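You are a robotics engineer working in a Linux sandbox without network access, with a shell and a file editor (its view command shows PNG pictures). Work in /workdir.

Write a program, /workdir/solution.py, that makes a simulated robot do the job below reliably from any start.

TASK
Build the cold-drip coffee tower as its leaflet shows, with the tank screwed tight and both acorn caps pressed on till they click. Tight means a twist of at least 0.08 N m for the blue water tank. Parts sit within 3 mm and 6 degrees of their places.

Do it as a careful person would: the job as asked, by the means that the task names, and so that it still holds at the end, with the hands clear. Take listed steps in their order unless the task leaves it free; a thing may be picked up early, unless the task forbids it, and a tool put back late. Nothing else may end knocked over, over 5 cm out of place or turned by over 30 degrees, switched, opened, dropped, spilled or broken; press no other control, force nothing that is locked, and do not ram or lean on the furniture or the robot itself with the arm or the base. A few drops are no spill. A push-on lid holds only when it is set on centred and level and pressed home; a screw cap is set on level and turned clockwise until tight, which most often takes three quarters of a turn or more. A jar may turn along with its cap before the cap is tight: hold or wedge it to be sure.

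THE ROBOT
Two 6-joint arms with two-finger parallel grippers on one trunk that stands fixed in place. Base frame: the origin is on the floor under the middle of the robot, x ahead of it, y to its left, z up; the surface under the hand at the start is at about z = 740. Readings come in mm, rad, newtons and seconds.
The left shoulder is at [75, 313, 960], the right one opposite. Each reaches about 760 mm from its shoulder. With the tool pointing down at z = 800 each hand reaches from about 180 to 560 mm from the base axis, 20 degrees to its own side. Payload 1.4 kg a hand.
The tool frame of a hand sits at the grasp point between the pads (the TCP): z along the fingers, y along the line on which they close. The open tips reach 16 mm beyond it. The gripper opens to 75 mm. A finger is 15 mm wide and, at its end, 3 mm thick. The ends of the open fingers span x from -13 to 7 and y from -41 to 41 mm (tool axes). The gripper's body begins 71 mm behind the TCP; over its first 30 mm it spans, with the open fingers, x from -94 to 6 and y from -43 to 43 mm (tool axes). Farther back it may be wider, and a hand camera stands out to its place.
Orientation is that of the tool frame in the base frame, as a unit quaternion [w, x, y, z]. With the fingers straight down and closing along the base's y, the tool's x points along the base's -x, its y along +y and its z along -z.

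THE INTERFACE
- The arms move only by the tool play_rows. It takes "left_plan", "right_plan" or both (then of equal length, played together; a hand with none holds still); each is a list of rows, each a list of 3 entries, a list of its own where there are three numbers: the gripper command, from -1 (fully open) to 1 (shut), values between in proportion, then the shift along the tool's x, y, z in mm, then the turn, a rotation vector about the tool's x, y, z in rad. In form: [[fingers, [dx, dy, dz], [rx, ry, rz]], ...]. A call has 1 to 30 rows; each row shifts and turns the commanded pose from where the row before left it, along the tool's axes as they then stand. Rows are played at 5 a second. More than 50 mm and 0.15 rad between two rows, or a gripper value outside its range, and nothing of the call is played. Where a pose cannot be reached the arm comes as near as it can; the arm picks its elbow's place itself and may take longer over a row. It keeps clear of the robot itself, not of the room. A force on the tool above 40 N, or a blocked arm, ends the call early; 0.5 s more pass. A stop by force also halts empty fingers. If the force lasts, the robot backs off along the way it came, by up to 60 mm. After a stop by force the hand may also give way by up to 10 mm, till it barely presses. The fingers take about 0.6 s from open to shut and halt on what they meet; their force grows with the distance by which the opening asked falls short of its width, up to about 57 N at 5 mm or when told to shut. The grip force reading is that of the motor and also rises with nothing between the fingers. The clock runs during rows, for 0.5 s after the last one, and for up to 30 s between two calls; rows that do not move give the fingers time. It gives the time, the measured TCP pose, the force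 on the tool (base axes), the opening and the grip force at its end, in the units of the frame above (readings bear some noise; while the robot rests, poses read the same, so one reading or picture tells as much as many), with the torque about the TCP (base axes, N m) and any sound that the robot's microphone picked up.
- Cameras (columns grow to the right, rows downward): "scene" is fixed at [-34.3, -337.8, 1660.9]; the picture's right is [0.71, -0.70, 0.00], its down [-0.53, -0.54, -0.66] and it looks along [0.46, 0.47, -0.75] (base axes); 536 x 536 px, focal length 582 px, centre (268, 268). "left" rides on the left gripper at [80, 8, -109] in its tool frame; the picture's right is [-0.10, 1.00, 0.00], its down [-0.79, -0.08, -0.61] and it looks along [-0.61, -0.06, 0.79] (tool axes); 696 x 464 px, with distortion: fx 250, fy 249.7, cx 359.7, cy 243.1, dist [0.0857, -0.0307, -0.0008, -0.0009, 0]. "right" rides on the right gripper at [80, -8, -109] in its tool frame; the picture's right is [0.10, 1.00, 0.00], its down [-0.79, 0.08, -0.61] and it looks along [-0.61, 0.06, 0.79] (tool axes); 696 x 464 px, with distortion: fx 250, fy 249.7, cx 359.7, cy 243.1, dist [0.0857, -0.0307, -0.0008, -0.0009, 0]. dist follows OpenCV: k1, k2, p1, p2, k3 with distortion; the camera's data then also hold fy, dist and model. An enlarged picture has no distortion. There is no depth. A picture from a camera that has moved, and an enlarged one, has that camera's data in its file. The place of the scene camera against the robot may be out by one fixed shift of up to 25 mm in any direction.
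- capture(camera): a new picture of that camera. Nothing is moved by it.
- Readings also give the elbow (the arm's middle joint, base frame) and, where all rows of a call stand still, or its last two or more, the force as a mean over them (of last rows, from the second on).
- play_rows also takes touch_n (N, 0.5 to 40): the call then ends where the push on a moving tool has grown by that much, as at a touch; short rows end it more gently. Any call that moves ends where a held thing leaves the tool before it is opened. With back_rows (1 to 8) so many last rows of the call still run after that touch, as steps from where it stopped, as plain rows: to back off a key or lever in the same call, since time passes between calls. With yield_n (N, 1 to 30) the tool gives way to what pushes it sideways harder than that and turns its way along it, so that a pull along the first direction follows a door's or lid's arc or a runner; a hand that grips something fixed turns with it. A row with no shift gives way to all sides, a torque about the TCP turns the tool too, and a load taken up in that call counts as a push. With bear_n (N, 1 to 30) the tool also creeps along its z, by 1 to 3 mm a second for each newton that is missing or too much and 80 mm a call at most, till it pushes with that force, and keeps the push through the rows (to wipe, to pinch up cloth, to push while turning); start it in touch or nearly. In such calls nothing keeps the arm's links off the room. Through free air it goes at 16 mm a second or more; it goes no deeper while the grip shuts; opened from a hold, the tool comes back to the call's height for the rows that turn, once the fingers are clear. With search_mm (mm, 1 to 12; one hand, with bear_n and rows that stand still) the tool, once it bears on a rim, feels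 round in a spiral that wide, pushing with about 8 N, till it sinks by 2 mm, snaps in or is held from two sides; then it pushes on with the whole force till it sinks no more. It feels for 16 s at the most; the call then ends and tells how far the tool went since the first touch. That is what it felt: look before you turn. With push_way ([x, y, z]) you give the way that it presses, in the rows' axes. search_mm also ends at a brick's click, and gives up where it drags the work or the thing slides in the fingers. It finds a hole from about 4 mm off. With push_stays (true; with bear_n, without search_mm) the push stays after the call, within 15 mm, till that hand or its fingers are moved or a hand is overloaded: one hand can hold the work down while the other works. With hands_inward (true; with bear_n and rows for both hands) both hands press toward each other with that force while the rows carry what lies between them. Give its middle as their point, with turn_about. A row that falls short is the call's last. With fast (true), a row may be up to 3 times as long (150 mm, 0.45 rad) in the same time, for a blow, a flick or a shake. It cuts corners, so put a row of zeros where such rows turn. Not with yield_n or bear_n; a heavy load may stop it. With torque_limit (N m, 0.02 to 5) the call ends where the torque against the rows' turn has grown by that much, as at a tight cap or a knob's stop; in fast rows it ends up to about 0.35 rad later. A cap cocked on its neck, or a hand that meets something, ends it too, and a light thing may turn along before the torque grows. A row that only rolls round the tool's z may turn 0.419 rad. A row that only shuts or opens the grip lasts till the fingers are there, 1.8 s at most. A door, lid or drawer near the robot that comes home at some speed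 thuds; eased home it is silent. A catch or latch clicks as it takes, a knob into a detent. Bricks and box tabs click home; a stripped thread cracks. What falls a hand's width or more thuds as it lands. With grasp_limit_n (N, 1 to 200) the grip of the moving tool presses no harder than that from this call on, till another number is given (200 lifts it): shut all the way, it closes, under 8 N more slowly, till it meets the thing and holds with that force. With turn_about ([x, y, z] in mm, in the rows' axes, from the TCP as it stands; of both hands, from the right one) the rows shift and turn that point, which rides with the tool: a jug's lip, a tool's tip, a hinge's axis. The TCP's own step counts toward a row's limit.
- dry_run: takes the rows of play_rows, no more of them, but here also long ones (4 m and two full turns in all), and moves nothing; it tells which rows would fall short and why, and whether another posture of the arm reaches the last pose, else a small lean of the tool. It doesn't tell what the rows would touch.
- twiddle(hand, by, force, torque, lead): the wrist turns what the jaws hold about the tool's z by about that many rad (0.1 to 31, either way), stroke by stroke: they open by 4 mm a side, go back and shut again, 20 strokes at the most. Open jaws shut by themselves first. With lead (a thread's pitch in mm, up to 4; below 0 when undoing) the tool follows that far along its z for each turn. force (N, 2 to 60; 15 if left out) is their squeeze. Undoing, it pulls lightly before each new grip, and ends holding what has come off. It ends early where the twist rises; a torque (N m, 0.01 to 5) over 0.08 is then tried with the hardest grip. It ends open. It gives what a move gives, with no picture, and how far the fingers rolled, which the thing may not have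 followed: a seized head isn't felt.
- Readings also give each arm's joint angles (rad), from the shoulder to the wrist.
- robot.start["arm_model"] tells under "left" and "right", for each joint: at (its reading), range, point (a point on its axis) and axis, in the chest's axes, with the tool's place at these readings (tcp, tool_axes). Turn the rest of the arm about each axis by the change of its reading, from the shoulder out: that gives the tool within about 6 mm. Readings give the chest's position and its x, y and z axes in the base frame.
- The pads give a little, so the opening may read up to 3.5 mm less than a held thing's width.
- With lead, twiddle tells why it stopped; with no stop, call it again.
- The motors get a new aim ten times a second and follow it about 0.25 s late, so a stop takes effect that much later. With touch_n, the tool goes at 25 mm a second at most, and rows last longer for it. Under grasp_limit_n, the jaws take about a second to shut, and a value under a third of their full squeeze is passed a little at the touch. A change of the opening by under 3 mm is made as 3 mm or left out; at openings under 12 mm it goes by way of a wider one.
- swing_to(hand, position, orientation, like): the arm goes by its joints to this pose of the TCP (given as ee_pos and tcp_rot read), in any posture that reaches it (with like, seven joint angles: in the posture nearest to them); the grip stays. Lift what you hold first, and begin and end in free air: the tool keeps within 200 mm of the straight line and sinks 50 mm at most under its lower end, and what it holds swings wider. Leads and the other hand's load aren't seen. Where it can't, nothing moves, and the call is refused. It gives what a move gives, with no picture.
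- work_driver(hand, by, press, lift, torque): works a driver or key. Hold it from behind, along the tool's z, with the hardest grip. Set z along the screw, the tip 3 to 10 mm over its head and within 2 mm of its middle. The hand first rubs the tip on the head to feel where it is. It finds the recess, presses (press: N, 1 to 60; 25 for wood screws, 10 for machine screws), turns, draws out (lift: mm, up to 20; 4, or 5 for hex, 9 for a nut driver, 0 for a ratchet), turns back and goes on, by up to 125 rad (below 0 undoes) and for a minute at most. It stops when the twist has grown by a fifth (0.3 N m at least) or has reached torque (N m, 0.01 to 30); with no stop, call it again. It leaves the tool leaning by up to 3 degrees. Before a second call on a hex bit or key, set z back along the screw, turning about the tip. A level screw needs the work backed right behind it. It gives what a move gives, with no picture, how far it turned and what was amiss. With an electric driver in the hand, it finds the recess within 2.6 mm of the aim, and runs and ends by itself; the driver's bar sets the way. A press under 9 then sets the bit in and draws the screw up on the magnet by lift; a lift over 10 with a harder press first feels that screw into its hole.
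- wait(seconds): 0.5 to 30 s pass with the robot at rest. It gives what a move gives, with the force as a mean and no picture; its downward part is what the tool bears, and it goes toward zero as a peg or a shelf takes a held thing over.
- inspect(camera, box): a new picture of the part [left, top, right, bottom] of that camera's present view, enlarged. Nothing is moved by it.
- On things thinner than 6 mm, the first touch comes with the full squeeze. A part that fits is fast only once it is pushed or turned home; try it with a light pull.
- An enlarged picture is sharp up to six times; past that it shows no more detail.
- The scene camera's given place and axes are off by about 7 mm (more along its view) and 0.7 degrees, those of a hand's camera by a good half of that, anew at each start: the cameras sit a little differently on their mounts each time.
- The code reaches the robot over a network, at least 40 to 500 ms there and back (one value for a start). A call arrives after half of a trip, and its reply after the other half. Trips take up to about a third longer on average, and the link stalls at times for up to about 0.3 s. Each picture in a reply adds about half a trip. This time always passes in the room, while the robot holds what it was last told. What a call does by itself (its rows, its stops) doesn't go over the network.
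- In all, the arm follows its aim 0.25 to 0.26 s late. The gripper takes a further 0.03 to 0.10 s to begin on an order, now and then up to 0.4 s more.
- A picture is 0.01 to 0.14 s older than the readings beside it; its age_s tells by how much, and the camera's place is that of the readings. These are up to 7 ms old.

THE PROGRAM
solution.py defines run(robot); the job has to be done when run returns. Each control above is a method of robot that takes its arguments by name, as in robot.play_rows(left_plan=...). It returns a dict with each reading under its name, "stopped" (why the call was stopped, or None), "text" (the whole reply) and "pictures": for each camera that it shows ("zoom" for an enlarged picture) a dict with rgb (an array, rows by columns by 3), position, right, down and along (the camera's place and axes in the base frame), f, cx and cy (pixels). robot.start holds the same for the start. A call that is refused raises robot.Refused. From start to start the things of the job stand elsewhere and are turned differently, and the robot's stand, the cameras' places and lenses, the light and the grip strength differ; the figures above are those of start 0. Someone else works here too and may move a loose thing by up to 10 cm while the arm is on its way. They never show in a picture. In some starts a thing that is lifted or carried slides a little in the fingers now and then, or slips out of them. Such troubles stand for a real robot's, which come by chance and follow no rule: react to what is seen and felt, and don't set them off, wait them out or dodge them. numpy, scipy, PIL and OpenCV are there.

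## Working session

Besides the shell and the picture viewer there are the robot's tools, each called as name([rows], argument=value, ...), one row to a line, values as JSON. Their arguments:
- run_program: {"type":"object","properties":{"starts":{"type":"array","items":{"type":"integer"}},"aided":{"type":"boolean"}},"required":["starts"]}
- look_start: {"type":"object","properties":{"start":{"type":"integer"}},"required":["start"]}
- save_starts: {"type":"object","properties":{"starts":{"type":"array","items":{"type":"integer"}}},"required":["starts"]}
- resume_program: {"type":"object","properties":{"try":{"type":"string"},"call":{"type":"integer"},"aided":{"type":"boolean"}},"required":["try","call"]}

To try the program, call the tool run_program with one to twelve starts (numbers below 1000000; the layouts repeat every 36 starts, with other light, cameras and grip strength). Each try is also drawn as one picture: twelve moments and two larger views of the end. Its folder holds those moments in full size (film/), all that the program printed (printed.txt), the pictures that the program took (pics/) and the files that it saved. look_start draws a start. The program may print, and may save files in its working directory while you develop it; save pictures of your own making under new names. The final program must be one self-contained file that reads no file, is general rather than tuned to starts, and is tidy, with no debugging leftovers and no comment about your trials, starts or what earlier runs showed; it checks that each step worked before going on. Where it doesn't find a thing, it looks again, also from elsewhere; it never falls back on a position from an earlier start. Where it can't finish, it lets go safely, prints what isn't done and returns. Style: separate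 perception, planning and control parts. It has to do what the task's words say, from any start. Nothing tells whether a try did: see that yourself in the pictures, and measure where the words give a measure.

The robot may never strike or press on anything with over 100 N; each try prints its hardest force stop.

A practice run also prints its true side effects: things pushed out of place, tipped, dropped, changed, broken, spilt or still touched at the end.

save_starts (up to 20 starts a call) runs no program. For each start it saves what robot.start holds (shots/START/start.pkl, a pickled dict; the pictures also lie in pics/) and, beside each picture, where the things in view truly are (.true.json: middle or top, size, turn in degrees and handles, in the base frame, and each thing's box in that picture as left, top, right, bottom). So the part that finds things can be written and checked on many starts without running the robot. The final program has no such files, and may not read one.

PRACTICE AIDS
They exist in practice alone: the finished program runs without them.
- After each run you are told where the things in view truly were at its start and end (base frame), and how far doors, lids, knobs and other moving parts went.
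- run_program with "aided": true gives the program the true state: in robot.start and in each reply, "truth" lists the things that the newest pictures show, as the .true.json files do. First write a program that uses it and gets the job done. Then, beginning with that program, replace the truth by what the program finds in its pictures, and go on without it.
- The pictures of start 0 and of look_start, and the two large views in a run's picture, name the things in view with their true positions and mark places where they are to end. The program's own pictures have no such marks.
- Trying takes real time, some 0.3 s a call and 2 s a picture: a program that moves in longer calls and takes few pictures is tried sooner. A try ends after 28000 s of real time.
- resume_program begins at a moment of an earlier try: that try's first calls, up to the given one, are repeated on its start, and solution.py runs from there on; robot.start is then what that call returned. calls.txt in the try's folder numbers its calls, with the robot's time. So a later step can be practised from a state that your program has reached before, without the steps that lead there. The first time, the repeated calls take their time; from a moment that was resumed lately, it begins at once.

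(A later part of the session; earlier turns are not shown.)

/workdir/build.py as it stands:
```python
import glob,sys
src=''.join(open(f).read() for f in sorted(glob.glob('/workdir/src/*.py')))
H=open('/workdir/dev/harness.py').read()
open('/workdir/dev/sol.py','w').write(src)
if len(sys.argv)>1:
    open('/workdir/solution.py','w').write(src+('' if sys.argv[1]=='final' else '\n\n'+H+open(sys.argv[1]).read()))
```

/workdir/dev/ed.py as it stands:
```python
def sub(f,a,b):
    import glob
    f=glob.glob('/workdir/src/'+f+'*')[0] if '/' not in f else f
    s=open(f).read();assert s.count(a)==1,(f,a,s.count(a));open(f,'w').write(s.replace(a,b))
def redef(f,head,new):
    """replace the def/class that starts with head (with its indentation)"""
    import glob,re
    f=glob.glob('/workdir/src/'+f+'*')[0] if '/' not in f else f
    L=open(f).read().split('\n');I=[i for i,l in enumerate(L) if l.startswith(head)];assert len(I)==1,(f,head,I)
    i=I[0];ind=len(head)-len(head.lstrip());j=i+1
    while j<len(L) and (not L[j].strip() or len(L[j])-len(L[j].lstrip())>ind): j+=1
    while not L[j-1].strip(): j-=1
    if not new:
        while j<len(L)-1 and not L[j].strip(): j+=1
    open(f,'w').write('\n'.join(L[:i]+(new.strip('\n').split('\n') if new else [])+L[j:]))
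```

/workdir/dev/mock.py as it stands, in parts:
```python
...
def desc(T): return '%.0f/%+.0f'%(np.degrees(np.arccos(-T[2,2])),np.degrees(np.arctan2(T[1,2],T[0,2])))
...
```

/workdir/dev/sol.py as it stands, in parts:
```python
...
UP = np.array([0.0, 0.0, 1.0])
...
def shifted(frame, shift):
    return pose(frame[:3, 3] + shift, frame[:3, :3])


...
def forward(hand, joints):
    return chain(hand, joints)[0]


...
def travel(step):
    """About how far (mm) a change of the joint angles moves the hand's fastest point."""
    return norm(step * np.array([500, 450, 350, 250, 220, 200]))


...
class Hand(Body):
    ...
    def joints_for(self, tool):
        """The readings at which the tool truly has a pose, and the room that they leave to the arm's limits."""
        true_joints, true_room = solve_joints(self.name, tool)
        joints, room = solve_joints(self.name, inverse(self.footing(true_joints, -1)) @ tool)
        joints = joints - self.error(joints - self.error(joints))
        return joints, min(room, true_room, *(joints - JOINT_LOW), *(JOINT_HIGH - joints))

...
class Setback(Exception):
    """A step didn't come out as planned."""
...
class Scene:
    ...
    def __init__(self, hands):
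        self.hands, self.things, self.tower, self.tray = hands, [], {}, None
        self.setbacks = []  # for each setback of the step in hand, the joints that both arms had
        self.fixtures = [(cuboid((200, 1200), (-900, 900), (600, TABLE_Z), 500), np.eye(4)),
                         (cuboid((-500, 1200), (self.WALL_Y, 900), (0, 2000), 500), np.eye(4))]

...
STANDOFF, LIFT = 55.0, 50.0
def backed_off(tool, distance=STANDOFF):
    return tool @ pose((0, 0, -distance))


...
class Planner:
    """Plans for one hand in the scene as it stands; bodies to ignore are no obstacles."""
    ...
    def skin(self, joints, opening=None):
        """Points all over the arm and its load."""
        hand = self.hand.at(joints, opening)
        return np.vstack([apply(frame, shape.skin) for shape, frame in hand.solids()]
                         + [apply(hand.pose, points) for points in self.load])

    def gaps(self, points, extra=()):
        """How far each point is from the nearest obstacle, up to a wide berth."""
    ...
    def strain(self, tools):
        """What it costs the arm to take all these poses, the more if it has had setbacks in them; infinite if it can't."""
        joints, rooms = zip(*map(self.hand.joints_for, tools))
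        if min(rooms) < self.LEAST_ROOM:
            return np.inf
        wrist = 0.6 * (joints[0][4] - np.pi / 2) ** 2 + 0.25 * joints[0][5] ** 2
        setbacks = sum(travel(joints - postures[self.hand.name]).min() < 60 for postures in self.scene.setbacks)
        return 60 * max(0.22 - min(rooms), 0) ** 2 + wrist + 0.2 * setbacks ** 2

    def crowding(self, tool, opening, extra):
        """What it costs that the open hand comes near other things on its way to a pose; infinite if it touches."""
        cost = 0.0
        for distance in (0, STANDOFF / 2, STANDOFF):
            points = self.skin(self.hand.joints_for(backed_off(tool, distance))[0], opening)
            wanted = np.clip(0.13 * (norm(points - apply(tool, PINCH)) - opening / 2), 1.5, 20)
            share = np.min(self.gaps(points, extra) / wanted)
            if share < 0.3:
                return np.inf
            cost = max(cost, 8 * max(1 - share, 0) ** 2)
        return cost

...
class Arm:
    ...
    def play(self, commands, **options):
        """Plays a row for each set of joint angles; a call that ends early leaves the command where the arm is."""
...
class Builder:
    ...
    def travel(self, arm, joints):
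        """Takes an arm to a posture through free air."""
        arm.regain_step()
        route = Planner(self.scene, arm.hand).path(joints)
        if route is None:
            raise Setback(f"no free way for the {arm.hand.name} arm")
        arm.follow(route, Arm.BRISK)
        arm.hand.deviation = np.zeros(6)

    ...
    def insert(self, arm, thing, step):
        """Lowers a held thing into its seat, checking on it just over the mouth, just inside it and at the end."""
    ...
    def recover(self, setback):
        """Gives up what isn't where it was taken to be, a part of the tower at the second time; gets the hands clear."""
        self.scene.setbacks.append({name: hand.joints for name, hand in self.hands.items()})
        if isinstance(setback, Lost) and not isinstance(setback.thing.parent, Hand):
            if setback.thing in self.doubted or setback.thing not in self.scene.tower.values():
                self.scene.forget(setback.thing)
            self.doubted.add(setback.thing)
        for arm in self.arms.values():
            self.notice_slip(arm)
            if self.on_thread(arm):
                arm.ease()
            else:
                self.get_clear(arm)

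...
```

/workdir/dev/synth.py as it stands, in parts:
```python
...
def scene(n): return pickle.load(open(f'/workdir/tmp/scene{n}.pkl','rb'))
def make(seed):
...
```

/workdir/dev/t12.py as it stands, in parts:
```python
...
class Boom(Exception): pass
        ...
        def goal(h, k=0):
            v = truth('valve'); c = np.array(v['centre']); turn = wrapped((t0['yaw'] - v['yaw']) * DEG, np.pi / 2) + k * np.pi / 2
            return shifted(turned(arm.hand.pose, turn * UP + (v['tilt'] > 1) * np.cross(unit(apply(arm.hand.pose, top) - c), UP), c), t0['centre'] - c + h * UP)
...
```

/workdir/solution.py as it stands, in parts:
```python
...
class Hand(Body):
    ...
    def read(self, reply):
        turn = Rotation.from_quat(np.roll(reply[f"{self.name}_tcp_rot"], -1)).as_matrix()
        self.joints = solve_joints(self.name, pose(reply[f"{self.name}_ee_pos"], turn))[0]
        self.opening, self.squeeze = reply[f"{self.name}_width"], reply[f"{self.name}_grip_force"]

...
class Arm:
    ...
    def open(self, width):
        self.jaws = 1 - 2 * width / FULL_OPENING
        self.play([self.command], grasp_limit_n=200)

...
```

```bash
cd /workdir && cat dev/synth.py && cat dev/mock.py | head -170
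```

```text
"""mock runs on recombined layouts"""
import sys; sys.path.insert(0,'/workdir/dev')
from mock import *
N=[72,73,74,39,4,77,42,7,80,46,83,84,85,14,51,52,89,90,55,*range(20,32)]
def scene(n): return pickle.load(open(f'/workdir/tmp/scene{n}.pkl','rb'))
def make(seed):
    r=np.random.default_rng(seed)
    while True:
        S=scene(r.choice(N));S.hands=scene(r.choice(N)).hands;b=S.named('base')[0]
        A=scene(r.choice(N));grp=('rack',*POSTS);S.things=[t for t in S.things if t.name not in grp]+[t for t in A.things if t.name in grp]
        S.stand(b,pose((r.uniform(488,570),r.uniform(165,245),TABLE_Z),r.uniform(55,122)*DEG*UP))
        ok=True
        for t in (b,S.named('rack')[0]):
            P=apply(t.pose,t.shape.skin)
            for sh,f in S.fixtures[2:]+[(u.shape,u.pose) for u in S.things if u is not t and not(u.name in POSTS and t is not b)]:
                ok&=sh.distance(apply(inverse(f),P)).min()>15
        if ok: return S
init=Builder.__init__
def short(self,robot): init(self,robot);self.thread_left=0.5
Builder.__init__=short
if __name__=='__main__':
    for a in sys.argv[1:]:
        S=make(int(a[1:])) if a[0]=='s' else scene(a);b=S.named('base')[0];k=S.named('rack')[0]
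        play(S,'%s b%d,%d,%d r%d,%d,%d'%(a,*b.position[:2],yaw_of(b.pose)%np.pi/DEG,*k.position[:2],yaw_of(k.pose)%np.pi/DEG));sys.stdout.flush()
import sys; sys.path.insert(0,'/workdir/dev')
from data import *
import sol,traceback,glob
class U(pickle.Unpickler):
    def persistent_load(s,k): return SHAPES[k]
def undump(f): return U(open(f,'rb')).load()
def _old_hand(self,d):
    vars(self).update(d)
    if np.ndim(self.stand)==2: self.stand=np.r_[self.stand[:3,3],rotvec(self.stand)]
Hand.__setstate__=_old_hand
START=pickle.load(open('/workdir/shots/0/start.pkl','rb'))
rng=np.random.default_rng(0)
class Fake:
    Refused=RuntimeError
    def __init__(s): s.start=START;s.T={h:lib0.readpose(START,h) for h in HANDS};s.w={h:75. for h in HANDS};s.t=0;s.worst=(99,)
    def reply(s):
        r=dict(stopped=None,text='',heard='snap')
        for h,T in s.T.items(): r[h+'_ee_pos']=T[:3,3];r[h+'_tcp_rot']=np.roll(Rotation.from_matrix(T[:3,:3]).as_quat(),1);r[h+'_width']=s.w[h];r[h+'_grip_force']=20;r[h+'_moment']=[0,0,0];r[h+'_wrist_force']=[0,0,0]
        return r
    def wait(s,**k): return s.reply()
    def play_rows(s,**k):
        for h in HANDS:
            for g,d,w in k.get(h+'_plan',[]):
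                assert norm(np.array(d))<=50 and norm(np.array(w))<=0.15,'row too long'
                s.T[h]=s.T[h]@pose(d,w);s.t+=0.2
                assert solve_joints(h,s.T[h])[1]>0,'unreachable row'
                H=s.B.hands[h];p=apply(H.at(solve_joints(h,s.T[h])[0]).pose,PINCH)
                near=[PARTS[t.name].width for t in s.B.scene.things if t.name==s.name and norm((t.position-p)[:2])<22 and -5<(p-t.position)[2]<t.shape.height+5]
                s.w[h]=max([(1-g)*37.5]+near+[PARTS[t.name].width for t in s.B.scene.held_by(H)])
        s.t+=0.7;return s.reply()
class FakeFit:
    def support(s,*b): return 0.8
def look(self,hands,points,groups,*a,**k):
    t=groups[-1][-1]
    if isinstance(t.parent,Hand): t.deviation=rng.normal(0,0.1,6)
    return FakeFit()
Eyes.look=look;Arm.FRICTION_LAG=np.zeros(6);Arm.STIFFNESS=Arm.STIFFNESS*1e3
def desc(T): return '%.0f/%+.0f'%(np.degrees(np.arccos(-T[2,2])),np.degrees(np.arctan2(T[1,2],T[0,2])))
def play(S,label,faults=0.0,verbose=True):
    R=Fake();B=R.B=Builder(R);B.scene=B.eyes.scene=S;B.hands=S.hands;S.tower={};S.setbacks=[];S.found_tower();log=[];t0=time.time()
    for t in S.things: t.shape=SHAPES[t.name]
    for n,a in B.arms.items(): a.hand,a.hands=S.hands[n],list(S.hands.values());a.hand.read(START)
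    pick=B.pick;draw=B.draw;build=B.build;n=[0]
    B.pick=lambda arm,thing,tool:(log.append(thing.name[:3]+arm.hand.name[0].upper()+desc(tool)),pick(arm,thing,tool))
    B.draw=lambda *a:(log.append('DRAW'),draw(*a))
    def b(step): R.name=step[0];build(step)
    B.build=b
    def twist(self):
        n[0]+=B.thread_left<0.1
        return 1.0*(n[0]>3)
    Arm.twist=twist
    FakeFit.support=lambda s,*b:0.8*(rng.random()>faults or not b[0] in S.tower.values())
    try:
        B.assemble()
        print(label,'ok %.0fs cpu %.0f'%(R.t,time.time()-t0),' '.join(l for l in log if verbose or l[3]!='L'))
    except Exception as e: print(label,'FAIL',B.to_do[:1],repr(e),[f.name for f in traceback.extract_tb(e.__traceback__)][1:],' '.join(log[-3:]))
    B.withdraw()
if __name__=='__main__':
    for s in sys.argv[2:]: play(pickle.load(open(f'tmp/scene{s}.pkl','rb')),s,float(sys.argv[1]))
```

```bash
cd /workdir && cat src/30_kit.py && cat src/10_geometry.py
```

```text
# ======================================================================================
# The kit and the hands
# ======================================================================================

POST_X = 64.0
PLAY = 0.6
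VALVE_PLAY = 4 * DEG  # how far the valve's square turns either way in its hole
VALVE_LIFT = 32.0  # a lift that takes the square well clear of the hole
PITCH = 1.5  # of the tank's thread
JAW_GAP = 7.0
DOME_CENTRE = 11.3
DOME = [(8.45 * np.cos(angle), DOME_CENTRE + 8.45 * np.sin(angle)) for angle in np.arange(0, 90, 15) * DEG]
SHAPES = {
    "base": Plate(179, 99.5, 26, 7.7, [(-POST_X, 6.4, 16, False), (POST_X, 6.4, 16, False), (0, 28.3, 16, False)]),
    "round-hole shelf": Plate(159.5, 57.5, 10, 4.5,
                              [(-POST_X, 5.6, 10, False), (POST_X, 5.6, 10, False), (0, 24.5, 10, False)]),
    "square-hole shelf": Plate(159.5, 47.5, 10, 4.5,
                               [(-POST_X, 5.6, 10, False), (POST_X, 5.6, 10, False), (0, 9.5, 10, True)]),
    "rack": Plate(230, 52, 22, 4.4),
    "block": Plate(160, 55, 40, 4),
    "cork pad": Lathe([(0, 0), (25.9, 0), (27.4, 1.5), (27.4, 7.8), (26.2, 9), (0, 9)], [3]),
    "carafe": Lathe([(0, 0), (24.8, 0), (27.25, 2.6), (27.25, 42), (21, 54), (21, 60), (18.2, 60), (18.2, 54),
                     (24.45, 41.3), (24.45, 4), (0, 4)], [5, 6], clear=True),
    "funnel": Lathe([(4.9, 0), (16, 0), (17.4, 1.4), (17.4, 8), (23, 8), (23, 20), (4.9, 8)], [5, 6]),
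    "two-pin post": Lathe([(0, 0), (3.8, 0), (5, 1.2), (5, 14), (9, 14), (9, 98), (5, 98), (5, 120.8), (3.8, 122),
                           (0, 122)], [5, 7]),
    "collar": Lathe([(21.45, 0), (22.7, 0), (23.9, 1.2), (23.9, 7), (28, 7), (28, 15), (22.55, 15), (21.45, 11.5)],
                    [5, 6]),
    "cup": Lathe([(0, 0), (18.8, 0), (20.8, 2), (20.8, 24), (26, 24), (26, 60), (23.1, 60), (23.1, 27), (18, 27),
                  (18, 4), (0, 4)], [5, 6], clear=True),
    "filter": Lathe([(0, 0), (16.3, 0), (17.3, 1), (17.3, 3), (2.5, 3), (2.5, 36), (6, 36), (6, 49), (5, 50), (0, 50)],
                    [3, 7]),
    "dish": Lathe([(5.9, 0), (21.3, 0), (22.5, 1.3), (22.5, 6), (26, 6), (26, 15), (23.35, 15), (22.2, 8.8), (5.9, 7)],
                  [5, 6, 8]),
    "socket post": Lathe([(0, 0), (9, 0), (9, 86), (5, 86), (5, 103.8), (3.8, 105), (0, 105)], [2, 4]),
    "acorn cap": Lathe([(0, 0), (8.45, 0), *DOME, (0, 19.75)], [2]),
    "valve": Keyed([(0, 0), (1.5, 0), (3.5, 9), (3.5, 31), (14, 31), (14, 46), (9.5, 46), (9.5, 33), (0, 33)],
                   [5, 6], 8.9, 11, 31),
    "tank": Lathe([(0, 0), (8, 0), (8, 11.5), (26.55, 11.5), (28.05, 14.5), (28.05, 60.7), (25.2, 60.7), (25.2, 14.5),
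                   (0, 14.5)], [5, 6], clear=True),
    "lid": Lathe([(0, 0), (23.1, 0), (24.6, 1.5), (24.6, 6), (28, 6), (28, 10), (27, 11), (7, 11), (7, 22.5),
                  (5.5, 24), (0, 24)], [5, 8]),
}

RACKED = [("two-pin post", 90, 8), ("two-pin post", 30, 8), ("socket post", -30, 6), ("socket post", -90, 6)]
TRAY = [cuboid((-58, 58), (-80, 80), (0, 4)), cuboid((-47, -37), (-80, 80), (0, 12)), cuboid((37, 47), (-80, 80), (0, 12))]
CORK_STAND = Lathe([(0, 0), (25, 0), (25, 12), (0, 12)])


class Part(NamedTuple):
    host: str  # the part of the tower that takes it
    seat: float  # the height of its foot over its host's foot
    width: float  # what it measures between the jaws
    tips: tuple  # heights over its foot at which the fingertips may end, the best first
    squeeze: float
    period: float = 0.0  # the turn that brings it onto itself; 0 if it is round
    rim: float = -np.inf  # the height over its seated foot at which the fingertips would meet the tower
    lead: float = 0.0  # how far it goes into its host before the fit gets close
    proud: float = 0.0  # how far it may stand above its seat till it is pressed or screwed home
    gap: float = JAW_GAP  # how far each open jaw stands off it
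    swing: float = 0.0  # how far the hand has to turn it either way in its seat
    leans: tuple = (0, 0)  # for each height of the tips, by how many degrees the hand leans across it
    hover: float = 22.0  # how far over its host it is brought before it is measured

    @property
    def depth(self):
        """How far above its seat it is clear of its host."""
        return SHAPES[self.host].height - self.seat

    @property
    def entry(self):
        """How far above its seat it has to be centred."""
        return self.depth - self.lead


PARTS = {
    "cork pad": Part("base", 10, 54.8, (4.5,), 20, rim=16),
    "carafe": Part("base", 19, 54.5, (24,), 20),
    "funnel": Part("carafe", 52, 46, (10,), 20),
    "two-pin post": Part("base", 12, 18, (68, 76), 30),
    "round-hole shelf": Part("two-pin post", 98, 57.5, (-2, -5, -5, 2), 35, np.pi, leans=(0, 7, 13, 0)),
    "collar": Part("round-hole shelf", 3, 56, (9.5,), 25, rim=7),
    "cup": Part("collar", -9, 52, (40,), 20),
    "filter": Part("cup", 4, 12, (39,), 20, lead=33, gap=4),
    "dish": Part("cup", 54, 52, (8,), 20, rim=6),
    "socket post": Part("two-pin post", 108, 18, (56, 64), 30),
    "square-hole shelf": Part("socket post", 86, 47.5, (-2, -5, -5, 2, -6), 35, np.pi, leans=(0, 7, 13, 0, 15), hover=15),
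    "acorn cap": Part("socket post", 96, 16.9, (4,), 55, rim=0, proud=1.5),
    "valve": Part("square-hole shelf", -21, 28, (34,), 30, np.pi / 2, rim=31, lead=9),
    "tank": Part("valve", 37.5, 56.1, (30,), 35, proud=4.5, swing=(np.pi / 2 + VALVE_PLAY) / 2),
    "lid": Part("tank", 54.7, 14, (13.5,), 25),
}
POSTS = ("two-pin post", "socket post")
PAIRED = (*POSTS, "acorn cap")
BURIED = ("cork pad", "filter")
# The leaflet's steps: each part, and the end of the tower that it goes to (0 for the middle).
BASE, TOP, VALVE, TANK = ("base", 0), ("square-hole shelf", 0), ("valve", 0), ("tank", 0)
STEPS = [(name, end) for name in PARTS for end in ((1, -1) if name in PAIRED else (0,))]

# A finger in tool axes, with y counted outward from its pad.
FINGER_END = [(7, 0, 16), (7, 3, 16), (-5, 0, 16), (-5, 3, 16), (-19, 0, 0), (-19, 5, 0),
              (7, 0, -11), (7, 7, -11), (-27, 0, -11), (-27, 7, -11)]
FINGER_ROOT = [(7, 0, -11), (7, 7, -11), (-27, 0, -11), (-27, 7, -11), (7, 23.5, -50), (-90, 23.5, -53), (-90, 4, -53),
               (7, 4.5, -66), (7, 23.5, -66), (-93, 4.5, -66), (-93, 23.5, -66)]
FINGERS = {side: [Convex(np.multiply(FINGER_END, [1, side, 1]), 5), Convex(np.multiply(FINGER_ROOT, [1, side, 1]), 11)]
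           for side in (-1, 1)}
PALM = [cuboid((-94, 7), (-45, 45), (-92, -62)), cuboid((-76, -12), (-32, 32), (-200, -92), 20),
        cuboid((-12, 80), (-12, 12), (-135, -117))]
LINKS = [cuboid((-45, 310), (-45, 45), (-45, 45), 45), cuboid((-35, 285), (-35, 35), (-35, 70), 30),
         cuboid((-35, 105), (-36, 36), (-40, 40), 25)]
PINCH = np.array([2.0, 0.0, 14.0])
CAMERA_CASE = cuboid((-21, 21), (-17, 17), (-28, -0.5))
# The edges that the left camera sees on its own open gripper; the right one is its mirror image.
GRIPPER_EDGES = [[(7, 40.7, 13.3), (7, 44.7, -9.6)], [(7, -40.6, 13.3), (7, -44.6, -9.6)],
                 [(7, 46.8, -15.3), (7, 60.1, -47.3)], [(7, -46.7, -15.3), (7, -60.1, -47.3)],
                 [(7, 8, -62.4), (7, 25, -62.4)], [(7, 34, -67.3), (7, 57, -67.3)], [(7, -44, -61), (7, -59, -61)]]
"""Builds the cold-drip coffee tower with two soft arms and their hand cameras.

The file runs from the ground up: geometry, shapes, perception, planning, control, the job.
Lengths are in mm, angles in rad, forces in N; poses are 4 x 4 matrices in the base frame.
"""
import copy
import functools
import itertools
from typing import NamedTuple

import cv2
import numpy as np
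from scipy.linalg import block_diag
from scipy.sparse import coo_matrix
from scipy.sparse.csgraph import connected_components
from scipy.spatial import ConvexHull
from scipy.spatial.transform import Rotation

# ======================================================================================
# Geometry and kinematics
# ======================================================================================

DEG = np.pi / 180
UP = np.array([0.0, 0.0, 1.0])
LEVEL = np.array([1.0, 1.0, 0.0])
TABLE_Z = 740.0
HANDS = ("left", "right")
SIDE = {"left": 1, "right": -1}
OTHER = {"left": "right", "right": "left"}
SHOULDER = {hand: np.array([60.0, 300.0 * side, 960.0]) for hand, side in SIDE.items()}
SHOULDER_OUT, UPPER_ARM, FOREARM, FOREARM_RISE, WRIST_LINK = 20.0, 264.0, 245.0, 60.0, 74.05
FOREARM_SPAN, STRAIGHT_ELBOW = np.hypot(FOREARM, FOREARM_RISE), np.arctan2(FOREARM_RISE, FOREARM)
WRIST_TO_TCP = np.array([44.0, 0.0, 166.3])
TOOL_AXES = np.array([[0.0, 0.0, 1.0], [0.0, 1.0, 0.0], [-1.0, 0.0, 0.0]])
JOINT_LOW = np.array([-2.583, -1.535, 0.035, -1.535, 0.035, -2.059])
JOINT_HIGH = np.array([3.019, 2.059, 3.054, 1.535, 3.106, 2.059])
FULL_OPENING = 75.0


def rot(vector):
    return cv2.Rodrigues(np.asarray(vector, float))[0]


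def rotvec(matrix):
    return Rotation.from_matrix(matrix[:3, :3]).as_rotvec()


def pose(position=(0, 0, 0), turn=(0, 0, 0)):
    """A pose from a position and a rotation vector or matrix."""
    result = np.eye(4)
    result[:3, :3] = turn if np.ndim(turn) == 2 else rot(turn)
    result[:3, 3] = position
    return result


def inverse(frame):
    return pose(-frame[:3, 3] @ frame[:3, :3], frame[:3, :3].T)


def apply(frame, points):
    return np.asarray(points) @ frame[:3, :3].T + frame[:3, 3]


def shifted(frame, shift):
    return pose(frame[:3, 3] + shift, frame[:3, :3])


def turned(frame, turn, centre):
    """The frame turned by a rotation vector about a point, both in base axes."""
    return pose(centre, turn) @ shifted(frame, -np.asarray(centre))


def blend(first, last, share):
    step = inverse(first) @ last
    return first @ pose(step[:3, 3] * share, rotvec(step) * share)


def norm(vectors):
    return np.sqrt(np.sum(np.square(vectors), axis=-1))


def unit(vectors):
    return vectors / (norm(vectors)[..., None] + 1e-12)


def wrapped(angle, period=2 * np.pi):
    return (angle + period / 2) % period - period / 2


def yaw_of(frame):
    return np.arctan2(frame[1, 0], frame[0, 0])


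def heading_of(tool):
    return np.arctan2(tool[1, 2], tool[0, 2])


def tilt_of(frame):
    return np.arccos(np.clip(frame[2, 2], -1, 1))


def upright(frame):
    """The frame set upright by the shortest turn."""
    return turned(frame, unit(np.cross(frame[:3, 2], UP)) * tilt_of(frame), frame[:3, 3])


def adjoint(frame):
    """Maps a small shift and turn in the frame's own axes to a twist about the base origin."""
    result = np.zeros((6, 6))
    result[:3, :3] = result[3:, 3:] = frame[:3, :3]
    result[:3, 3:] = np.cross(frame[:3, 3], frame[:3, :3].T).T
    return result


def tool_pose(position, tilt, heading, roll=0.0):
    """The tool leaning by tilt from straight down toward heading; at no roll the jaws are level."""
    return pose(position, rot(heading * UP) @ rot([0, np.pi - tilt, 0]) @ rot(roll * UP))


def bearing(hand, point):
    return np.arctan2(point[1] - SHOULDER[hand][1], point[0] - SHOULDER[hand][0])


def chain(hand, joints):
    """The tool's pose, and a point and the axis of each of the six joints."""
    side = SIDE[hand]
    plane = rot(-side * joints[0] * UP)
    upper, fore, wrist = (plane @ rot([0, pitch, 0]) for pitch in np.cumsum(joints[1:4]) - np.pi / 2)
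    links = [SHOULDER[hand], plane[:, 0] * SHOULDER_OUT, upper[:, 0] * UPPER_ARM,
             fore @ [FOREARM, 0, FOREARM_RISE], wrist[:, 0] * WRIST_LINK, np.zeros(3)]
    points = np.cumsum(links, axis=0)
    tool = wrist @ rot(side * (joints[4] - np.pi / 2) * UP) @ rot([-side * joints[5], 0, 0]) @ TOOL_AXES
    axes = np.array([-side * UP, plane[:, 1], plane[:, 1], plane[:, 1], side * wrist[:, 2], -side * tool[:, 2]])
    return pose(points[5] + tool @ WRIST_TO_TCP, tool), points, axes


def forward(hand, joints):
    return chain(hand, joints)[0]


def solve_joints(hand, tools):
    """Joint angles for one tool pose or a stack of them, and how far (rad) they stay from any limit."""
    side = SIDE[hand]
    axes = tools[..., :3, :3]
    x, y, z = np.moveaxis(tools[..., :3, 3] - axes @ WRIST_TO_TCP - SHOULDER[hand], -1, 0)
    yaw = np.arctan2(y, x)
    axes = axes @ TOOL_AXES.T
    cos, sin = np.cos(yaw)[..., None], np.sin(yaw)[..., None]
    ahead = cos * axes[..., 0, :] + sin * axes[..., 1, :]
    across = cos * axes[..., 1, :] - sin * axes[..., 0, :]
    pitch = np.arctan2(-axes[..., 2, 0], ahead[..., 0]) + np.pi / 2
    out = np.hypot(x, y) - SHOULDER_OUT - WRIST_LINK * np.sin(pitch)
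    high = z - WRIST_LINK * np.cos(pitch)
    stretch = (out ** 2 + high ** 2 - UPPER_ARM ** 2 - FOREARM_SPAN ** 2) / (2 * UPPER_ARM * FOREARM_SPAN)
    bend = np.arccos(np.clip(stretch, -1, 1))
    shoulder = np.arctan2(out, high) - np.arctan2(np.sin(bend), UPPER_ARM / FOREARM_SPAN + np.cos(bend))
    elbow = bend + STRAIGHT_ELBOW
    joints = np.stack([-side * yaw, shoulder, elbow, pitch - shoulder - elbow,
                       np.pi / 2 + side * np.arcsin(np.clip(across[..., 0], -1, 1)),
                       side * np.arctan2(across[..., 2], across[..., 1])], axis=-1)
    room = np.minimum(joints - JOINT_LOW, JOINT_HIGH - joints).min(axis=-1)
    return joints, np.minimum(room, np.where(stretch < 1, bend / 4, 1 - stretch))


def travel(step):
    """About how far (mm) a change of the joint angles moves the hand's fastest point."""
    return norm(step * np.array([500, 450, 350, 250, 220, 200]))
```

```bash
cd /workdir && python3 build.py && cat > tmp/s2.py <<'EOF'
import sys; sys.path.insert(0,'/workdir/dev')
from synth import *
op=Planner.path
def path(self,goal):
    r=op(self,goal)
    if r is None:
        print('NO PATH',self.hand.name,'from',np.round(self.hand.joints,2),'to',np.round(goal,2))
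        for j in (self.hand.joints,goal):
            P=self.skin(j);g=self.gaps(P);print(' tip',np.round(forward(self.hand.name,j)[:3,3]),desc(forward(self.hand.name,j)),'gap',g.min().round(1),P[g.argmin()].round())
        raised = np.r_[goal[0], self.RAISED, goal[4:]]
        for name,end in (('raised',raised),('shoulder',goal-[0,.4,0,0,0,0])):
            print(name,[ (self.gaps(self.skin(j)).min().round(0)) for j in np.linspace(goal,end,16)])
        g0=self.hand.joints;raised = np.r_[g0[0], self.RAISED, g0[4:]]
        for name,end in (('raised0',raised),('shoulder0',g0-[0,.4,0,0,0,0])):
            print(name,[ (self.gaps(self.skin(j)).min().round(0)) for j in np.linspace(g0,end,16)])
        raise SystemExit
    return r
Planner.path=path
S=make(2);play(S,'s2')
EOF
python3 tmp/s2.py 2>&1 | sed 's/np.float64//g' | head -30
```

```text
NO PATH left from [0.25 0.65 0.99 1.08 1.57 0.01] to [ 0.48  0.95  1.39 -0.29  1.2  -0.2 ]
 tip [530. 179. 973.] 24/-14 gap 25.0 [540. 135. 996.]
 tip [604. -42. 845.] 65/-51 gap 15.2 [535.  88. 835.]
raised [(15.0), (3.0), (4.0), (25.0), (25.0), (25.0), (25.0), (25.0), (25.0), (25.0), (25.0), (25.0), (25.0), (25.0), (25.0), (25.0)]
shoulder [(15.0), (3.0), (1.0), (1.0), (-1.0), (2.0), (13.0), (19.0), (25.0), (25.0), (25.0), (25.0), (25.0), (25.0), (25.0), (25.0)]
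raised0 [(25.0), (25.0), (25.0), (25.0), (25.0), (25.0), (25.0), (25.0), (25.0), (25.0), (25.0), (25.0), (25.0), (25.0), (25.0), (25.0)]
shoulder0 [(25.0), (25.0), (25.0), (25.0), (25.0), (25.0), (25.0), (25.0), (25.0), (25.0), (25.0), (25.0), (25.0), (25.0), (25.0), (25.0)]
```

```bash
cd /workdir && cp -r src tmp/src_w17 && cat > tmp/e.py <<'EOF'
import sys; sys.path.insert(0,'/workdir/dev')
from ed import *
sub('50','''        setbacks = sum(travel(joints - postures[self.hand.name]).min() < 60 for postures in self.scene.setbacks)
''','''        setbacks = sum(travel(joints - posture).min() < 60 for name, posture in self.scene.setbacks if name == self.hand.name)
''')
sub('50','''        """What it costs that the open hand comes near other things on its way to a pose; infinite if it touches."""
        cost = 0.0
        for distance in (0, STANDOFF / 2, STANDOFF):
            points = self.skin(self.hand.joints_for(backed_off(tool, distance))[0], opening)
''','''        """What it costs that the open hand comes near other things on its way to and from a pose; infinite if it touches."""
        cost = 0.0
        for distance, height in ((0, 0), (STANDOFF / 2, 0), (STANDOFF, 0), (0, LIFT / 2), (STANDOFF, LIFT / 2)):
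            points = self.skin(self.hand.joints_for(shifted(backed_off(tool, distance), height * UP))[0], opening)
''')
sub('44','''        self.setbacks = []  # for each setback of the step in hand, the joints that both arms had
''','''        self.setbacks = []  # the hands and their joints at the setbacks of the step in hand
''')
sub('70','''        if route is None:
            raise Setback(f"no free way''','''        if route is None:
            self.scene.setbacks.append((arm.hand.name, joints))
            raise Setback(f"no free way''')
sub('70','''        self.scene.setbacks.append({name: hand.joints for name, hand in self.hands.items()})
''','''        self.scene.setbacks += [(name, hand.joints) for name, hand in self.hands.items()]
''')
EOF
python3 tmp/e.py && python3 build.py && (python3 dev/synth.py s2 s0 s12 s13 s14 s15 s16 s17 s18 s19 21 25 > tmp/m1.txt 2>&1 & python3 dev/synth.py s20 s21 s22 s23 s24 s25 s26 s27 s28 s29 26 28 > tmp/m2.txt 2>&1; wait); cut -c1-330 tmp/m1.txt tmp/m2.txt | head -60
```

```text
s2 b554,172,95 r627,-62,117 ok 758s cpu 33 corL30/+84 carL20/+36 funL20/+12 twoL40/-26 twoL50/-26 rouL7/+1 colL25/+0 cupL25/-12 filL30/-12 disL25/-36 socR70/+22 socR55/+22 DRAW squL20/-49 acoL30/-48 acoL40/-36 valL35/-17 tanL50/-36 lidL50/-48
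s0 b537,223,91 r610,-79,110 ok 756s cpu 33 corL15/+12 carL10/+36 funL15/+12 twoL40/-33 twoL50/-45 rouL7/-10 colL20/+0 cupL20/-12 filL25/-36 disL20/-36 socL55/-57 socR60/+15 squL20/+40 acoL25/-48 acoL35/-12 valL30/-36 tanL45/-36 lidL40/-60
s12 b542,174,115 r572,-64,92 ok 757s cpu 34 corL15/+36 carL20/+24 funL20/+24 twoL35/-27 twoL45/-27 rouL30/+76 colL25/+0 cupL25/-12 filL30/-24 disL25/-36 socL50/-27 socL65/-15 DRAW squL31/+88 acoL25/-36 acoL40/-48 valL35/-36 tanL50/-36 lidL40/-60
s13 b538,165,115 r640,-54,105 ok 742s cpu 29 corL15/+36 carL15/+36 funL20/+24 twoL45/-27 twoL55/-27 rouL30/+78 colL20/+0 cupL25/-12 filL30/-24 disL25/-36 socR65/+21 socR55/+21 squL45/+78 acoL25/-48 acoL40/+0 valL35/-24 tanL50/-36 lidL40/-48
s14 b545,233,97 r633,-43,77 ok 774s cpu 36 corL30/+84 carL15/+36 funL15/+12 twoL50/-18 twoL50/-30 rouL7/+5 colL20/+0 cupL25/-12 filL25/-24 disL25/-36 socL50/-30 socL60/-18 DRAW squL20/-45 acoL25/-36 acoL35/-48 valL35/-28 tanL45/-36 lidL40/-48
s15 b516,168,93 r689,-75,96 ok 740s cpu 35 corL10/+36 carL20/+24 funL15/+24 twoL55/-23 twoL60/-35 rouL7/-170 colL15/+0 cupL20/-24 filL25/-24 disL20/-48 socR65/+25 socR55/+13 squL20/-40 acoL25/-48 acoL30/-60 valL30/-30 tanL40/-48 lidL50/-48
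s16 b545,177,101 r609,-56,91 ok 766s cpu 37 corL30/+84 carL15/+36 funL20/+12 twoL40/-28 twoL50/-28 rouL15/+95 colL25/+12 cupL25/-12 filL30/-24 disL25/-36 socL55/-16 socL70/-4 DRAW squL20/-45 acoL30/-36 acoL40/-48 valL35/-28 tanL50/-36 lidL40/-48
s17 b533,194,69 r627,-62,117 ok 747s cpu 38 corL10/+12 carL15/+36 funL15/+24 twoL40/-26 twoL50/-26 rouL7/-1 colL20/+0 cupL20/-24 filL25/-24 disL20/-36 socL55/-38 socR50/+22 squL13/-1 acoL30/-48 acoL40/+0 valL35/-53 tanL45/-36 lidL40/-60
s18 b540,211,86 r627,-79,93 ok 747s cpu 38 corL10/+12 carL15/+24 funL15/+24 twoL45/-26 twoL50/-26 rouL7/-1 colL20/+0 cupL20/-24 filL25/-36 disL25/-36 socL65/-62 socR60/+10 squL13/-1 acoL30/-48 acoL40/+0 valL30/-8 tanL45/-36 lidL40/-60
s19 b510,169,75 r696,-53,106 ok 733s cpu 34 corL20/+36 carL10/+36 funL15/+24 twoL55/-13 twoL65/-25 rouL7/-0 colL15/+0 cupL20/-12 filL25/+0 disL20/-36 socR65/+23 socR60/+11 squL13/-0 acoL30/-48 acoL30/-48 valL30/-5 tanL45/-36 lidL35/-60
21 b552,219,80 r633,-43,77 ok 756s cpu 31 corL30/+84 carL15/+36 funL20/+24 twoL50/-18 twoL50/-30 rouL7/+9 colL20/+0 cupL25/-12 filL30/-24 disL25/-36 socL50/-42 socL70/-78 squL13/+8 acoL30/-48 acoL40/-12 valL35/-11 tanL50/-36 lidL40/-48
25 b533,228,116 r688,-73,90 ok 798s cpu 32 corL10/+12 carL15/+36 funL15/+24 twoL60/-29 twoL70/-41 rouL15/+86 colL20/+0 cupL20/-12 filL25/-24 disL20/-36 socR65/+19 socL35/-16 socR65/+19 squL30/+85 acoL25/-48 acoL35/-48 valL30/-33 tanL45/-36 lidL40/-60
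s20 b497,206,82 r597,-69,87 ok 756s cpu 29 corL35/+84 carL10/+36 funL10/+12 twoL40/-32 twoL45/-32 rouL15/+85 colL10/+0 cupL15/-12 filL20/-24 disL15/-36 socL55/-20 socL65/-20 squL20/+45 acoL20/-48 acoL35/-48 valL25/+0 tanL35/-36 lidL30/-48
s21 b522,173,119 r604,-96,81 ok 753s cpu 34 corL20/+36 carL15/+36 funL15/+24 twoL50/-27 twoL50/-39 rouL15/+90 colL20/+0 cupL20/-12 filL25/-24 disL25/-36 socL60/-63 socL70/-15 squL46/+77 acoL20/-48 acoL40/-48 valL30/-35 tanL45/-36 lidL40/-60
s22 b557,231,58 r604,-96,81 ok 757s cpu 34 corL30/+84 carL15/+36 funL20/+24 twoL45/-27 twoL50/-39 rouL17/+62 colL20/+0 cupL25/-12 filL30/-24 disL25/-36 socL55/-63 socL70/-75 squL13/-4 acoL35/-24 acoL30/-36 valL35/-49 tanL50/-36 lidL40/-48
s23 b504,182,103 r608,-96,80 ok 742s cpu 31 corL20/+36 carL10/+36 funL10/+12 twoL50/-27 twoL50/-39 rouL15/-66 colL10/+24 cupL15/-12 filL20/-36 disL15/-48 socL60/-63 socL70/-15 squL20/-26 acoL20/-36 acoL30/-48 valL25/-26 tanL40/-36 lidL40/-60
s24 b535,205,92 r634,-59,82 ok 747s cpu 35 corL35/+72 carL15/+24 funL15/+12 twoL50/-26 twoL55/-38 rouL7/+12 colL20/+0 cupL25/-24 filL25/-24 disL25/-36 socL55/-50 socR55/+10 squL20/-38 acoL30/-48 acoL35/-48 valL35/-22 tanL50/-36 lidL50/-48
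s25 b569,227,63 r687,-45,94 ok 745s cpu 34 corL20/+36 carL20/+36 funL20/+24 twoL55/-25 twoL60/-25 rouL20/+51 colL25/+0 cupL25/-12 filL30/-24 disL30/-36 socL65/-37 socR65/+11 squL13/+1 acoL40/-48 acoL35/-36 valL35/-51 tanL50/-36 lidL45/-48
s26 b493,222,109 r627,-79,93 ok 754s cpu 34 corL10/+24 carL10/+36 funL10/+24 twoL45/-26 twoL50/-38 rouL15/+78 colL20/+0 cupL15/-12 filL15/-36 disL15/-36 socL65/-62 socR60/+10 squL45/+78 acoL15/-48 acoL40/+0 valL25/-24 tanL35/-36 lidL30/-48
s27 b502,233,115 r619,-101,98 ok 748s cpu 34 corL35/+84 carL10/+36 funL10/+24 twoL45/-33 twoL50/-33 rouL15/-65 colL10/+0 cupL15/+12 filL20/-36 disL15/-48 socL60/-57 socR60/+15 squL20/-25 acoL15/-48 acoL30/-48 valL25/-29 tanL40/-48 lidL45/-48
s28 b500,192,69 r640,-54,105 ok 746s cpu 36 corL10/+36 carL10/+24 funL10/+24 twoL45/-27 twoL55/-39 rouL7/-14 colL15/+0 cupL15/-12 filL20/-24 disL15/-36 socL60/-51 socR45/+9 squL20/+36 acoL25/-36 acoL25/-48 valL30/-6 tanL35/-36 lidL35/-60
s29 b530,186,63 r661,-83,96 ok 753s cpu 33 corL10/+36 carL20/+24 funL15/+24 twoL50/-24 twoL60/-48 rouL15/-80 colL20/+0 cupL20/-24 filL25/-24 disL20/-36 socL70/-60 socR50/+12 squL20/+60 acoL30/-48 acoL25/-60 valL30/-0 tanL45/-36 lidL50/-48
26 b565,213,65 r639,-53,115 ok 752s cpu 31 corL30/+84 carL20/+24 funL20/+12 twoL40/-29 twoL50/-29 rouL13/+1 colL25/+0 cupL25/-24 filL30/-12 disL25/-36 socL60/-53 socR60/+19 squL20/+51 acoL35/-48 acoL30/-36 valL35/-62 tanL50/-36 lidL50/-48
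28 b499,220,105 r595,-49,95 ok 758s cpu 31 corL40/+72 carL10/+36 funL10/+12 twoL40/-24 twoL45/-36 rouL15/+85 colL15/+0 cupL15/-12 filL20/-24 disL15/-36 socL50/-36 socL65/-12 squL45/+85 acoL20/-48 acoL35/-48 valL25/-15 tanL40/-36 lidL35/-48
```

```bash
cd /workdir && cat dev/harness.py dev/t1.py && python3 build.py dev/t1.py && python3 -c "import ast;ast.parse(open('solution.py').read())" && wc solution.py
```

```text
# appended to the program in development
import sys, os, pickle, time, traceback
sys.path.insert(0, '/workdir/dev')
import lib0
cv2.setNumThreads(1)
np.set_printoptions(precision=1, suppress=True, linewidth=220)
DEV = dict(n=0, calls=0, t=0.0)
class Rec(lib0.Rec):
    def _put(s, name, kw, r):
        DEV['calls'] += name != 'start'; DEV['t'] = r.get('time_s', DEV['t'])
        if r.get('truth'): DEV['truth'] = r['truth']
        extra = [l for l in r.get('text', '').split('\n') if l and not l.startswith(('left', 'right', 'chest', 'time', 'head'))]
        if name not in ('inspect', 'start', 'capture') and (extra or r.get('stopped')): print('   TEXT', DEV['calls'], r.get('stopped'), extra)
        super()._put(name, kw, r)
def overlay(view, outlines):
    im = np.ascontiguousarray(view.image[..., ::-1])
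    for o in outlines:
        if o.view is view:
            for a, k in zip(o.project()[0], o.matches()):
                if np.all(np.abs(a) < 5000): cv2.circle(im, (int(a[0]*16), int(a[1]*16)), 14, (0,255,0) if k else (0,0,255), -1, cv2.LINE_AA, 4)
    return im[::-1, ::-1]
def six(T): return np.r_[T[:3, 3], rotvec(T) / DEG]
def dump(obj, name):
    import types
    mod = sys.modules.setdefault('sol', types.ModuleType('sol'))
    for k, v in list(globals().items()):
        if isinstance(v, type) and v.__module__ in (__name__, 'sol'): v.__module__ = 'sol'; setattr(mod, k, v)
    class P(pickle.Pickler):
        def persistent_id(s, o):
            if isinstance(o, (Lathe, Plate)): return next((k for k, v in SHAPES.items() if v is o), None)
    with open(name, 'wb') as f: P(f).dump(obj)
def undump(name):
    class U(pickle.Unpickler):
        def persistent_load(s, k): return SHAPES[k]
        def find_class(s, m, n): return globals()[n] if m == 'sol' else super().find_class(m, n)
    return U(open(name, 'rb')).load()
def wrap(cls, name):
    def deco(f):
        old = getattr(cls, name); setattr(cls, name, lambda *a, **k: f(old, *a, **k))
    return deco
@wrap(Eyes, 'close_up')
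def _(old, self, *a, **k):
    v = old(self, *a, **k); DEV.setdefault('views', []).append((v, DEV['calls'])); return v
@wrap(Eyes, 'look')
def _(old, self, hands, points, groups, *a, **k):
    DEV['n'] += 1; DEV['views'] = []; t = time.process_time(); thing = groups[-1][-1]; before = thing.pose
    dump((self.scene, hands, points, groups), 'L/%03d.pkl' % DEV['n'])
    fit = old(self, hands, points, groups, *a, **k)
    line = '  look %d c%d t%.0f cpu%.1f %s sup %.2f moved %s' % (DEV['n'], DEV['calls'], DEV['t'], time.process_time() - t, thing.name[:7], fit.support(thing), np.r_[thing.position - before[:3, 3], rotvec(thing.pose @ inverse(before)) / DEG])
    if len(groups) > 1:
        line += ' tower ' + ' '.join('%d' % (100 * fit.support(b)) for b in groups[0])
        if DEV.get('step'): line += ' off seat %s tilt %.1f' % (thing.position - self.scene.seat(*DEV['step'])[0][:3, 3], tilt_of(thing.pose) / DEG) + (' yaw %.1f' % (wrapped(yaw_of(thing.pose) - yaw_of(self.scene.seat(*VALVE)[0]), np.pi / 2) / DEG) if thing.name == 'valve' else '')
    line += ' hand ' + ' '.join('%.1f' % norm(h.deviation) for h in hands)
    print(line)
    cv2.imwrite('L/%03d.jpg' % DEV['n'], np.hstack([cv2.resize(overlay(v, fit.outlines), (696, 464)) for v, _ in DEV['views']]))
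    pickle.dump([(c, v.nominal_focal, v.centre) for v, c in DEV['views']], open('L/%03d.views' % DEV['n'], 'wb'))
    return fit
@wrap(Arm, 'steer')
def _(old, self, tool, point, *a, **k):
    c = DEV['calls']; r = old(self, tool, point, *a, **k)
    print('   steer', DEV['calls'] - c, r, apply(self.hand.pose, point) - apply(tool, point), 'rot', rotvec(self.hand.pose @ inverse(tool)) / DEG); return r
@wrap(Arm, 'lower')
def _(old, self, tool, point, *a, **k):
    c = DEV['calls']; DEV['trail'] = []; r = old(self, tool, point, *a, **k)
    print('   lower', DEV['calls'] - c, r, ' '.join('%.1f,%.1f,%.1f' % tuple(-m) for m in DEV['trail'] + [self.miss(tool, point)]), 'rot', rotvec(self.hand.pose @ inverse(tool)) / DEG); return r
@wrap(Arm, 'correction')
def _(old, self, shift, point, tool):
    DEV.setdefault('trail', []).append(self.miss(tool, point)); return old(self, shift, point, tool)
@wrap(Builder, 'stroke')
def _(old, self, arm, tank, valve):
    DEV['tw'] = []; DEV['trail'] = []; h = self.scene.height(tank, TANK); head = lambda: (heading_of(arm.hand.pose) - bearing(arm.hand.name, tank.position)) / DEG; h0 = head(); r = None
    try: r = old(self, arm, tank, valve); return r
    finally: print('   twists c%d height %.2f head %.0f..%.0f' % (DEV['calls'], h, h0, head()), *DEV['tw'], r, *self.sounds, '\n    off', ' '.join('%.1f,%.1f,%.1f' % tuple(-m) for m in DEV['trail']))
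@wrap(Builder, 'wind')
def _(old, self, arm):
    r = old(self, arm); DEV['tw'].append('w%.1f' % (r / DEG)); return r
@wrap(Builder, 'look_at_tower')
def _(old, self, arm, thing, step, *a):
    DEV['step'] = VALVE if len(self.scene.held_by(arm.hand)) > 1 else step; return old(self, arm, thing, step, *a)
@wrap(Arm, 'trace')
def _(old, self, tools, pace):
    old(self, tools, pace)
    if DEV.get('step') in (VALVE, TANK): print('   trace', len(tools), -self.miss(tools[-1], PINCH), 'rot', rotvec(self.hand.pose @ inverse(tools[-1])) / DEG)
@wrap(Arm, 'twist')
def _(old, self):
    r = old(self); s, b = (truth('square'), truth('base')) if 'truth' in DEV else (None, None)
    DEV['tw'].append('%.0f' % (100 * r) + ('/%d' % ((s['yaw'] - b['yaw'] + 90) % 180 - 90) if s and b else '')); return r
@wrap(Builder, 'build')
def _(old, self, step):
    DEV['step'] = step; print('STEP', step)
    try: r = old(self, step)
    except Exception: fail(); raise
    checkpoint(self, STEPS.index(step)); return r
@wrap(Builder, 'survey')
def _(old, self):
    try: r = old(self)
    except Exception: fail(); raise
    checkpoint(self, 'survey'); return r
@wrap(Builder, 'press_home')
def _(old, self, arm, *a, **k):
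    DEV['trail'] = []; r = old(self, arm, *a, **k)
    print('   press', bool(self.sounds), 3 * len(DEV['trail']), 'N', self.sounds, ' '.join('%.1f,%.1f,%.1f' % tuple(-m) for m in DEV['trail'][1:])); return r
@wrap(Arm, 'call')
def _(old, self, *a, **k):
    self.robot.tag = dict(h=self.hand.name, before=self.command, where=[f.name for f in traceback.extract_stack()[-14:] if f.name not in ('_', '<lambda>')]); return old(self, *a, **k)
@wrap(Arm, 'shut')
def _(old, self, *a, **k):
    p = self.hand.pose; r = old(self, *a, **k); T = self.hand.pose
    print('   shut', self.hand.name, self.hand.opening, 'tilt %.0f head %.0f' % (np.arccos(-T[2,2]) / DEG, np.arctan2(T[1,2], T[0,2]) / DEG), 'hand moved', six(inverse(p) @ T)); return r
def begin(robot, state=None):
    sys.stdout = open('out.txt', 'w', buffering=1); os.makedirs('L', exist_ok=True)
    robot = Rec(robot); B = Builder(robot)
    if state:
        scene, arms, _, B.stood_at = undump(state); B.hands = scene.hands; B.scene = B.eyes.scene = scene
        for n, arm in B.arms.items():
            arm.hand, arm.hands = B.hands[n], list(B.hands.values()); arm.command, arm.jaws, arm.in_step = arms[n]
        B.to_do = [s for s in STEPS if s not in scene.tower]
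    return B
def checkpoint(B, name):
    dump((B.scene, {n: (a.command, a.jaws, a.in_step) for n, a in B.arms.items()}, None, B.stood_at), 'L/state_%s.pkl' % name); print('CHECKPOINT', name, 'call', DEV['calls'], 't', DEV['t'], 'cpu %.0f' % time.process_time(), 'rss', __import__('resource').getrusage(0).ru_maxrss // 1024, time.strftime('%H:%M'))
def fail():
    e = sys.exc_info()[1]; print('FAIL', repr(e), [(f.name, f.lineno) for f in traceback.extract_tb(e.__traceback__) if f.name not in ('_', '<lambda>')])
def begin_at(robot, run, look, call, hand='left', jaws=1.0):
    robot.start['pictures'] = {h: robot.capture(camera=h)['pictures'][h] for h in HANDS}
    B = begin(robot); L = lib0.load('/workdir/runs/' + run)
    scene = undump('/workdir/runs/%s/L/%03d.pkl' % (run, look))[0]; B.hands = scene.hands; B.scene = B.eyes.scene = scene
    for n, arm in B.arms.items():
        arm.hand, arm.hands = B.hands[n], list(B.hands.values()); arm.hand.read(robot.start)
        arm.command = next((e['tag']['before'] for e in L[call + 1:] if e['name'] != 'inspect' and e['tag']['h'] == n), arm.hand.joints)
    B.arms[hand].jaws = jaws
    return B
def truth(name): return next((t for t in DEV['truth'] if name in t['name']), None)
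def _old_hand(self, d):
    vars(self).update(d)
    if np.ndim(self.stand) == 2: self.stand = np.r_[self.stand[:3, 3], rotvec(self.stand)]
Hand.__setstate__ = _old_hand
_run = run
def run(robot):
    real = sys.stdout; sys.stdout = open('out.txt', 'w', buffering=1); os.makedirs('L', exist_ok=True)
    robot = Rec(robot); _run(robot)
    print(*[l[:110] for l in open('out.txt').read().split('\n') if l.startswith(('Trying', 'Stopped', 'Not done', 'The tower'))][-4:], sep='\n', file=real)
  2293  14343 121400 solution.py
```

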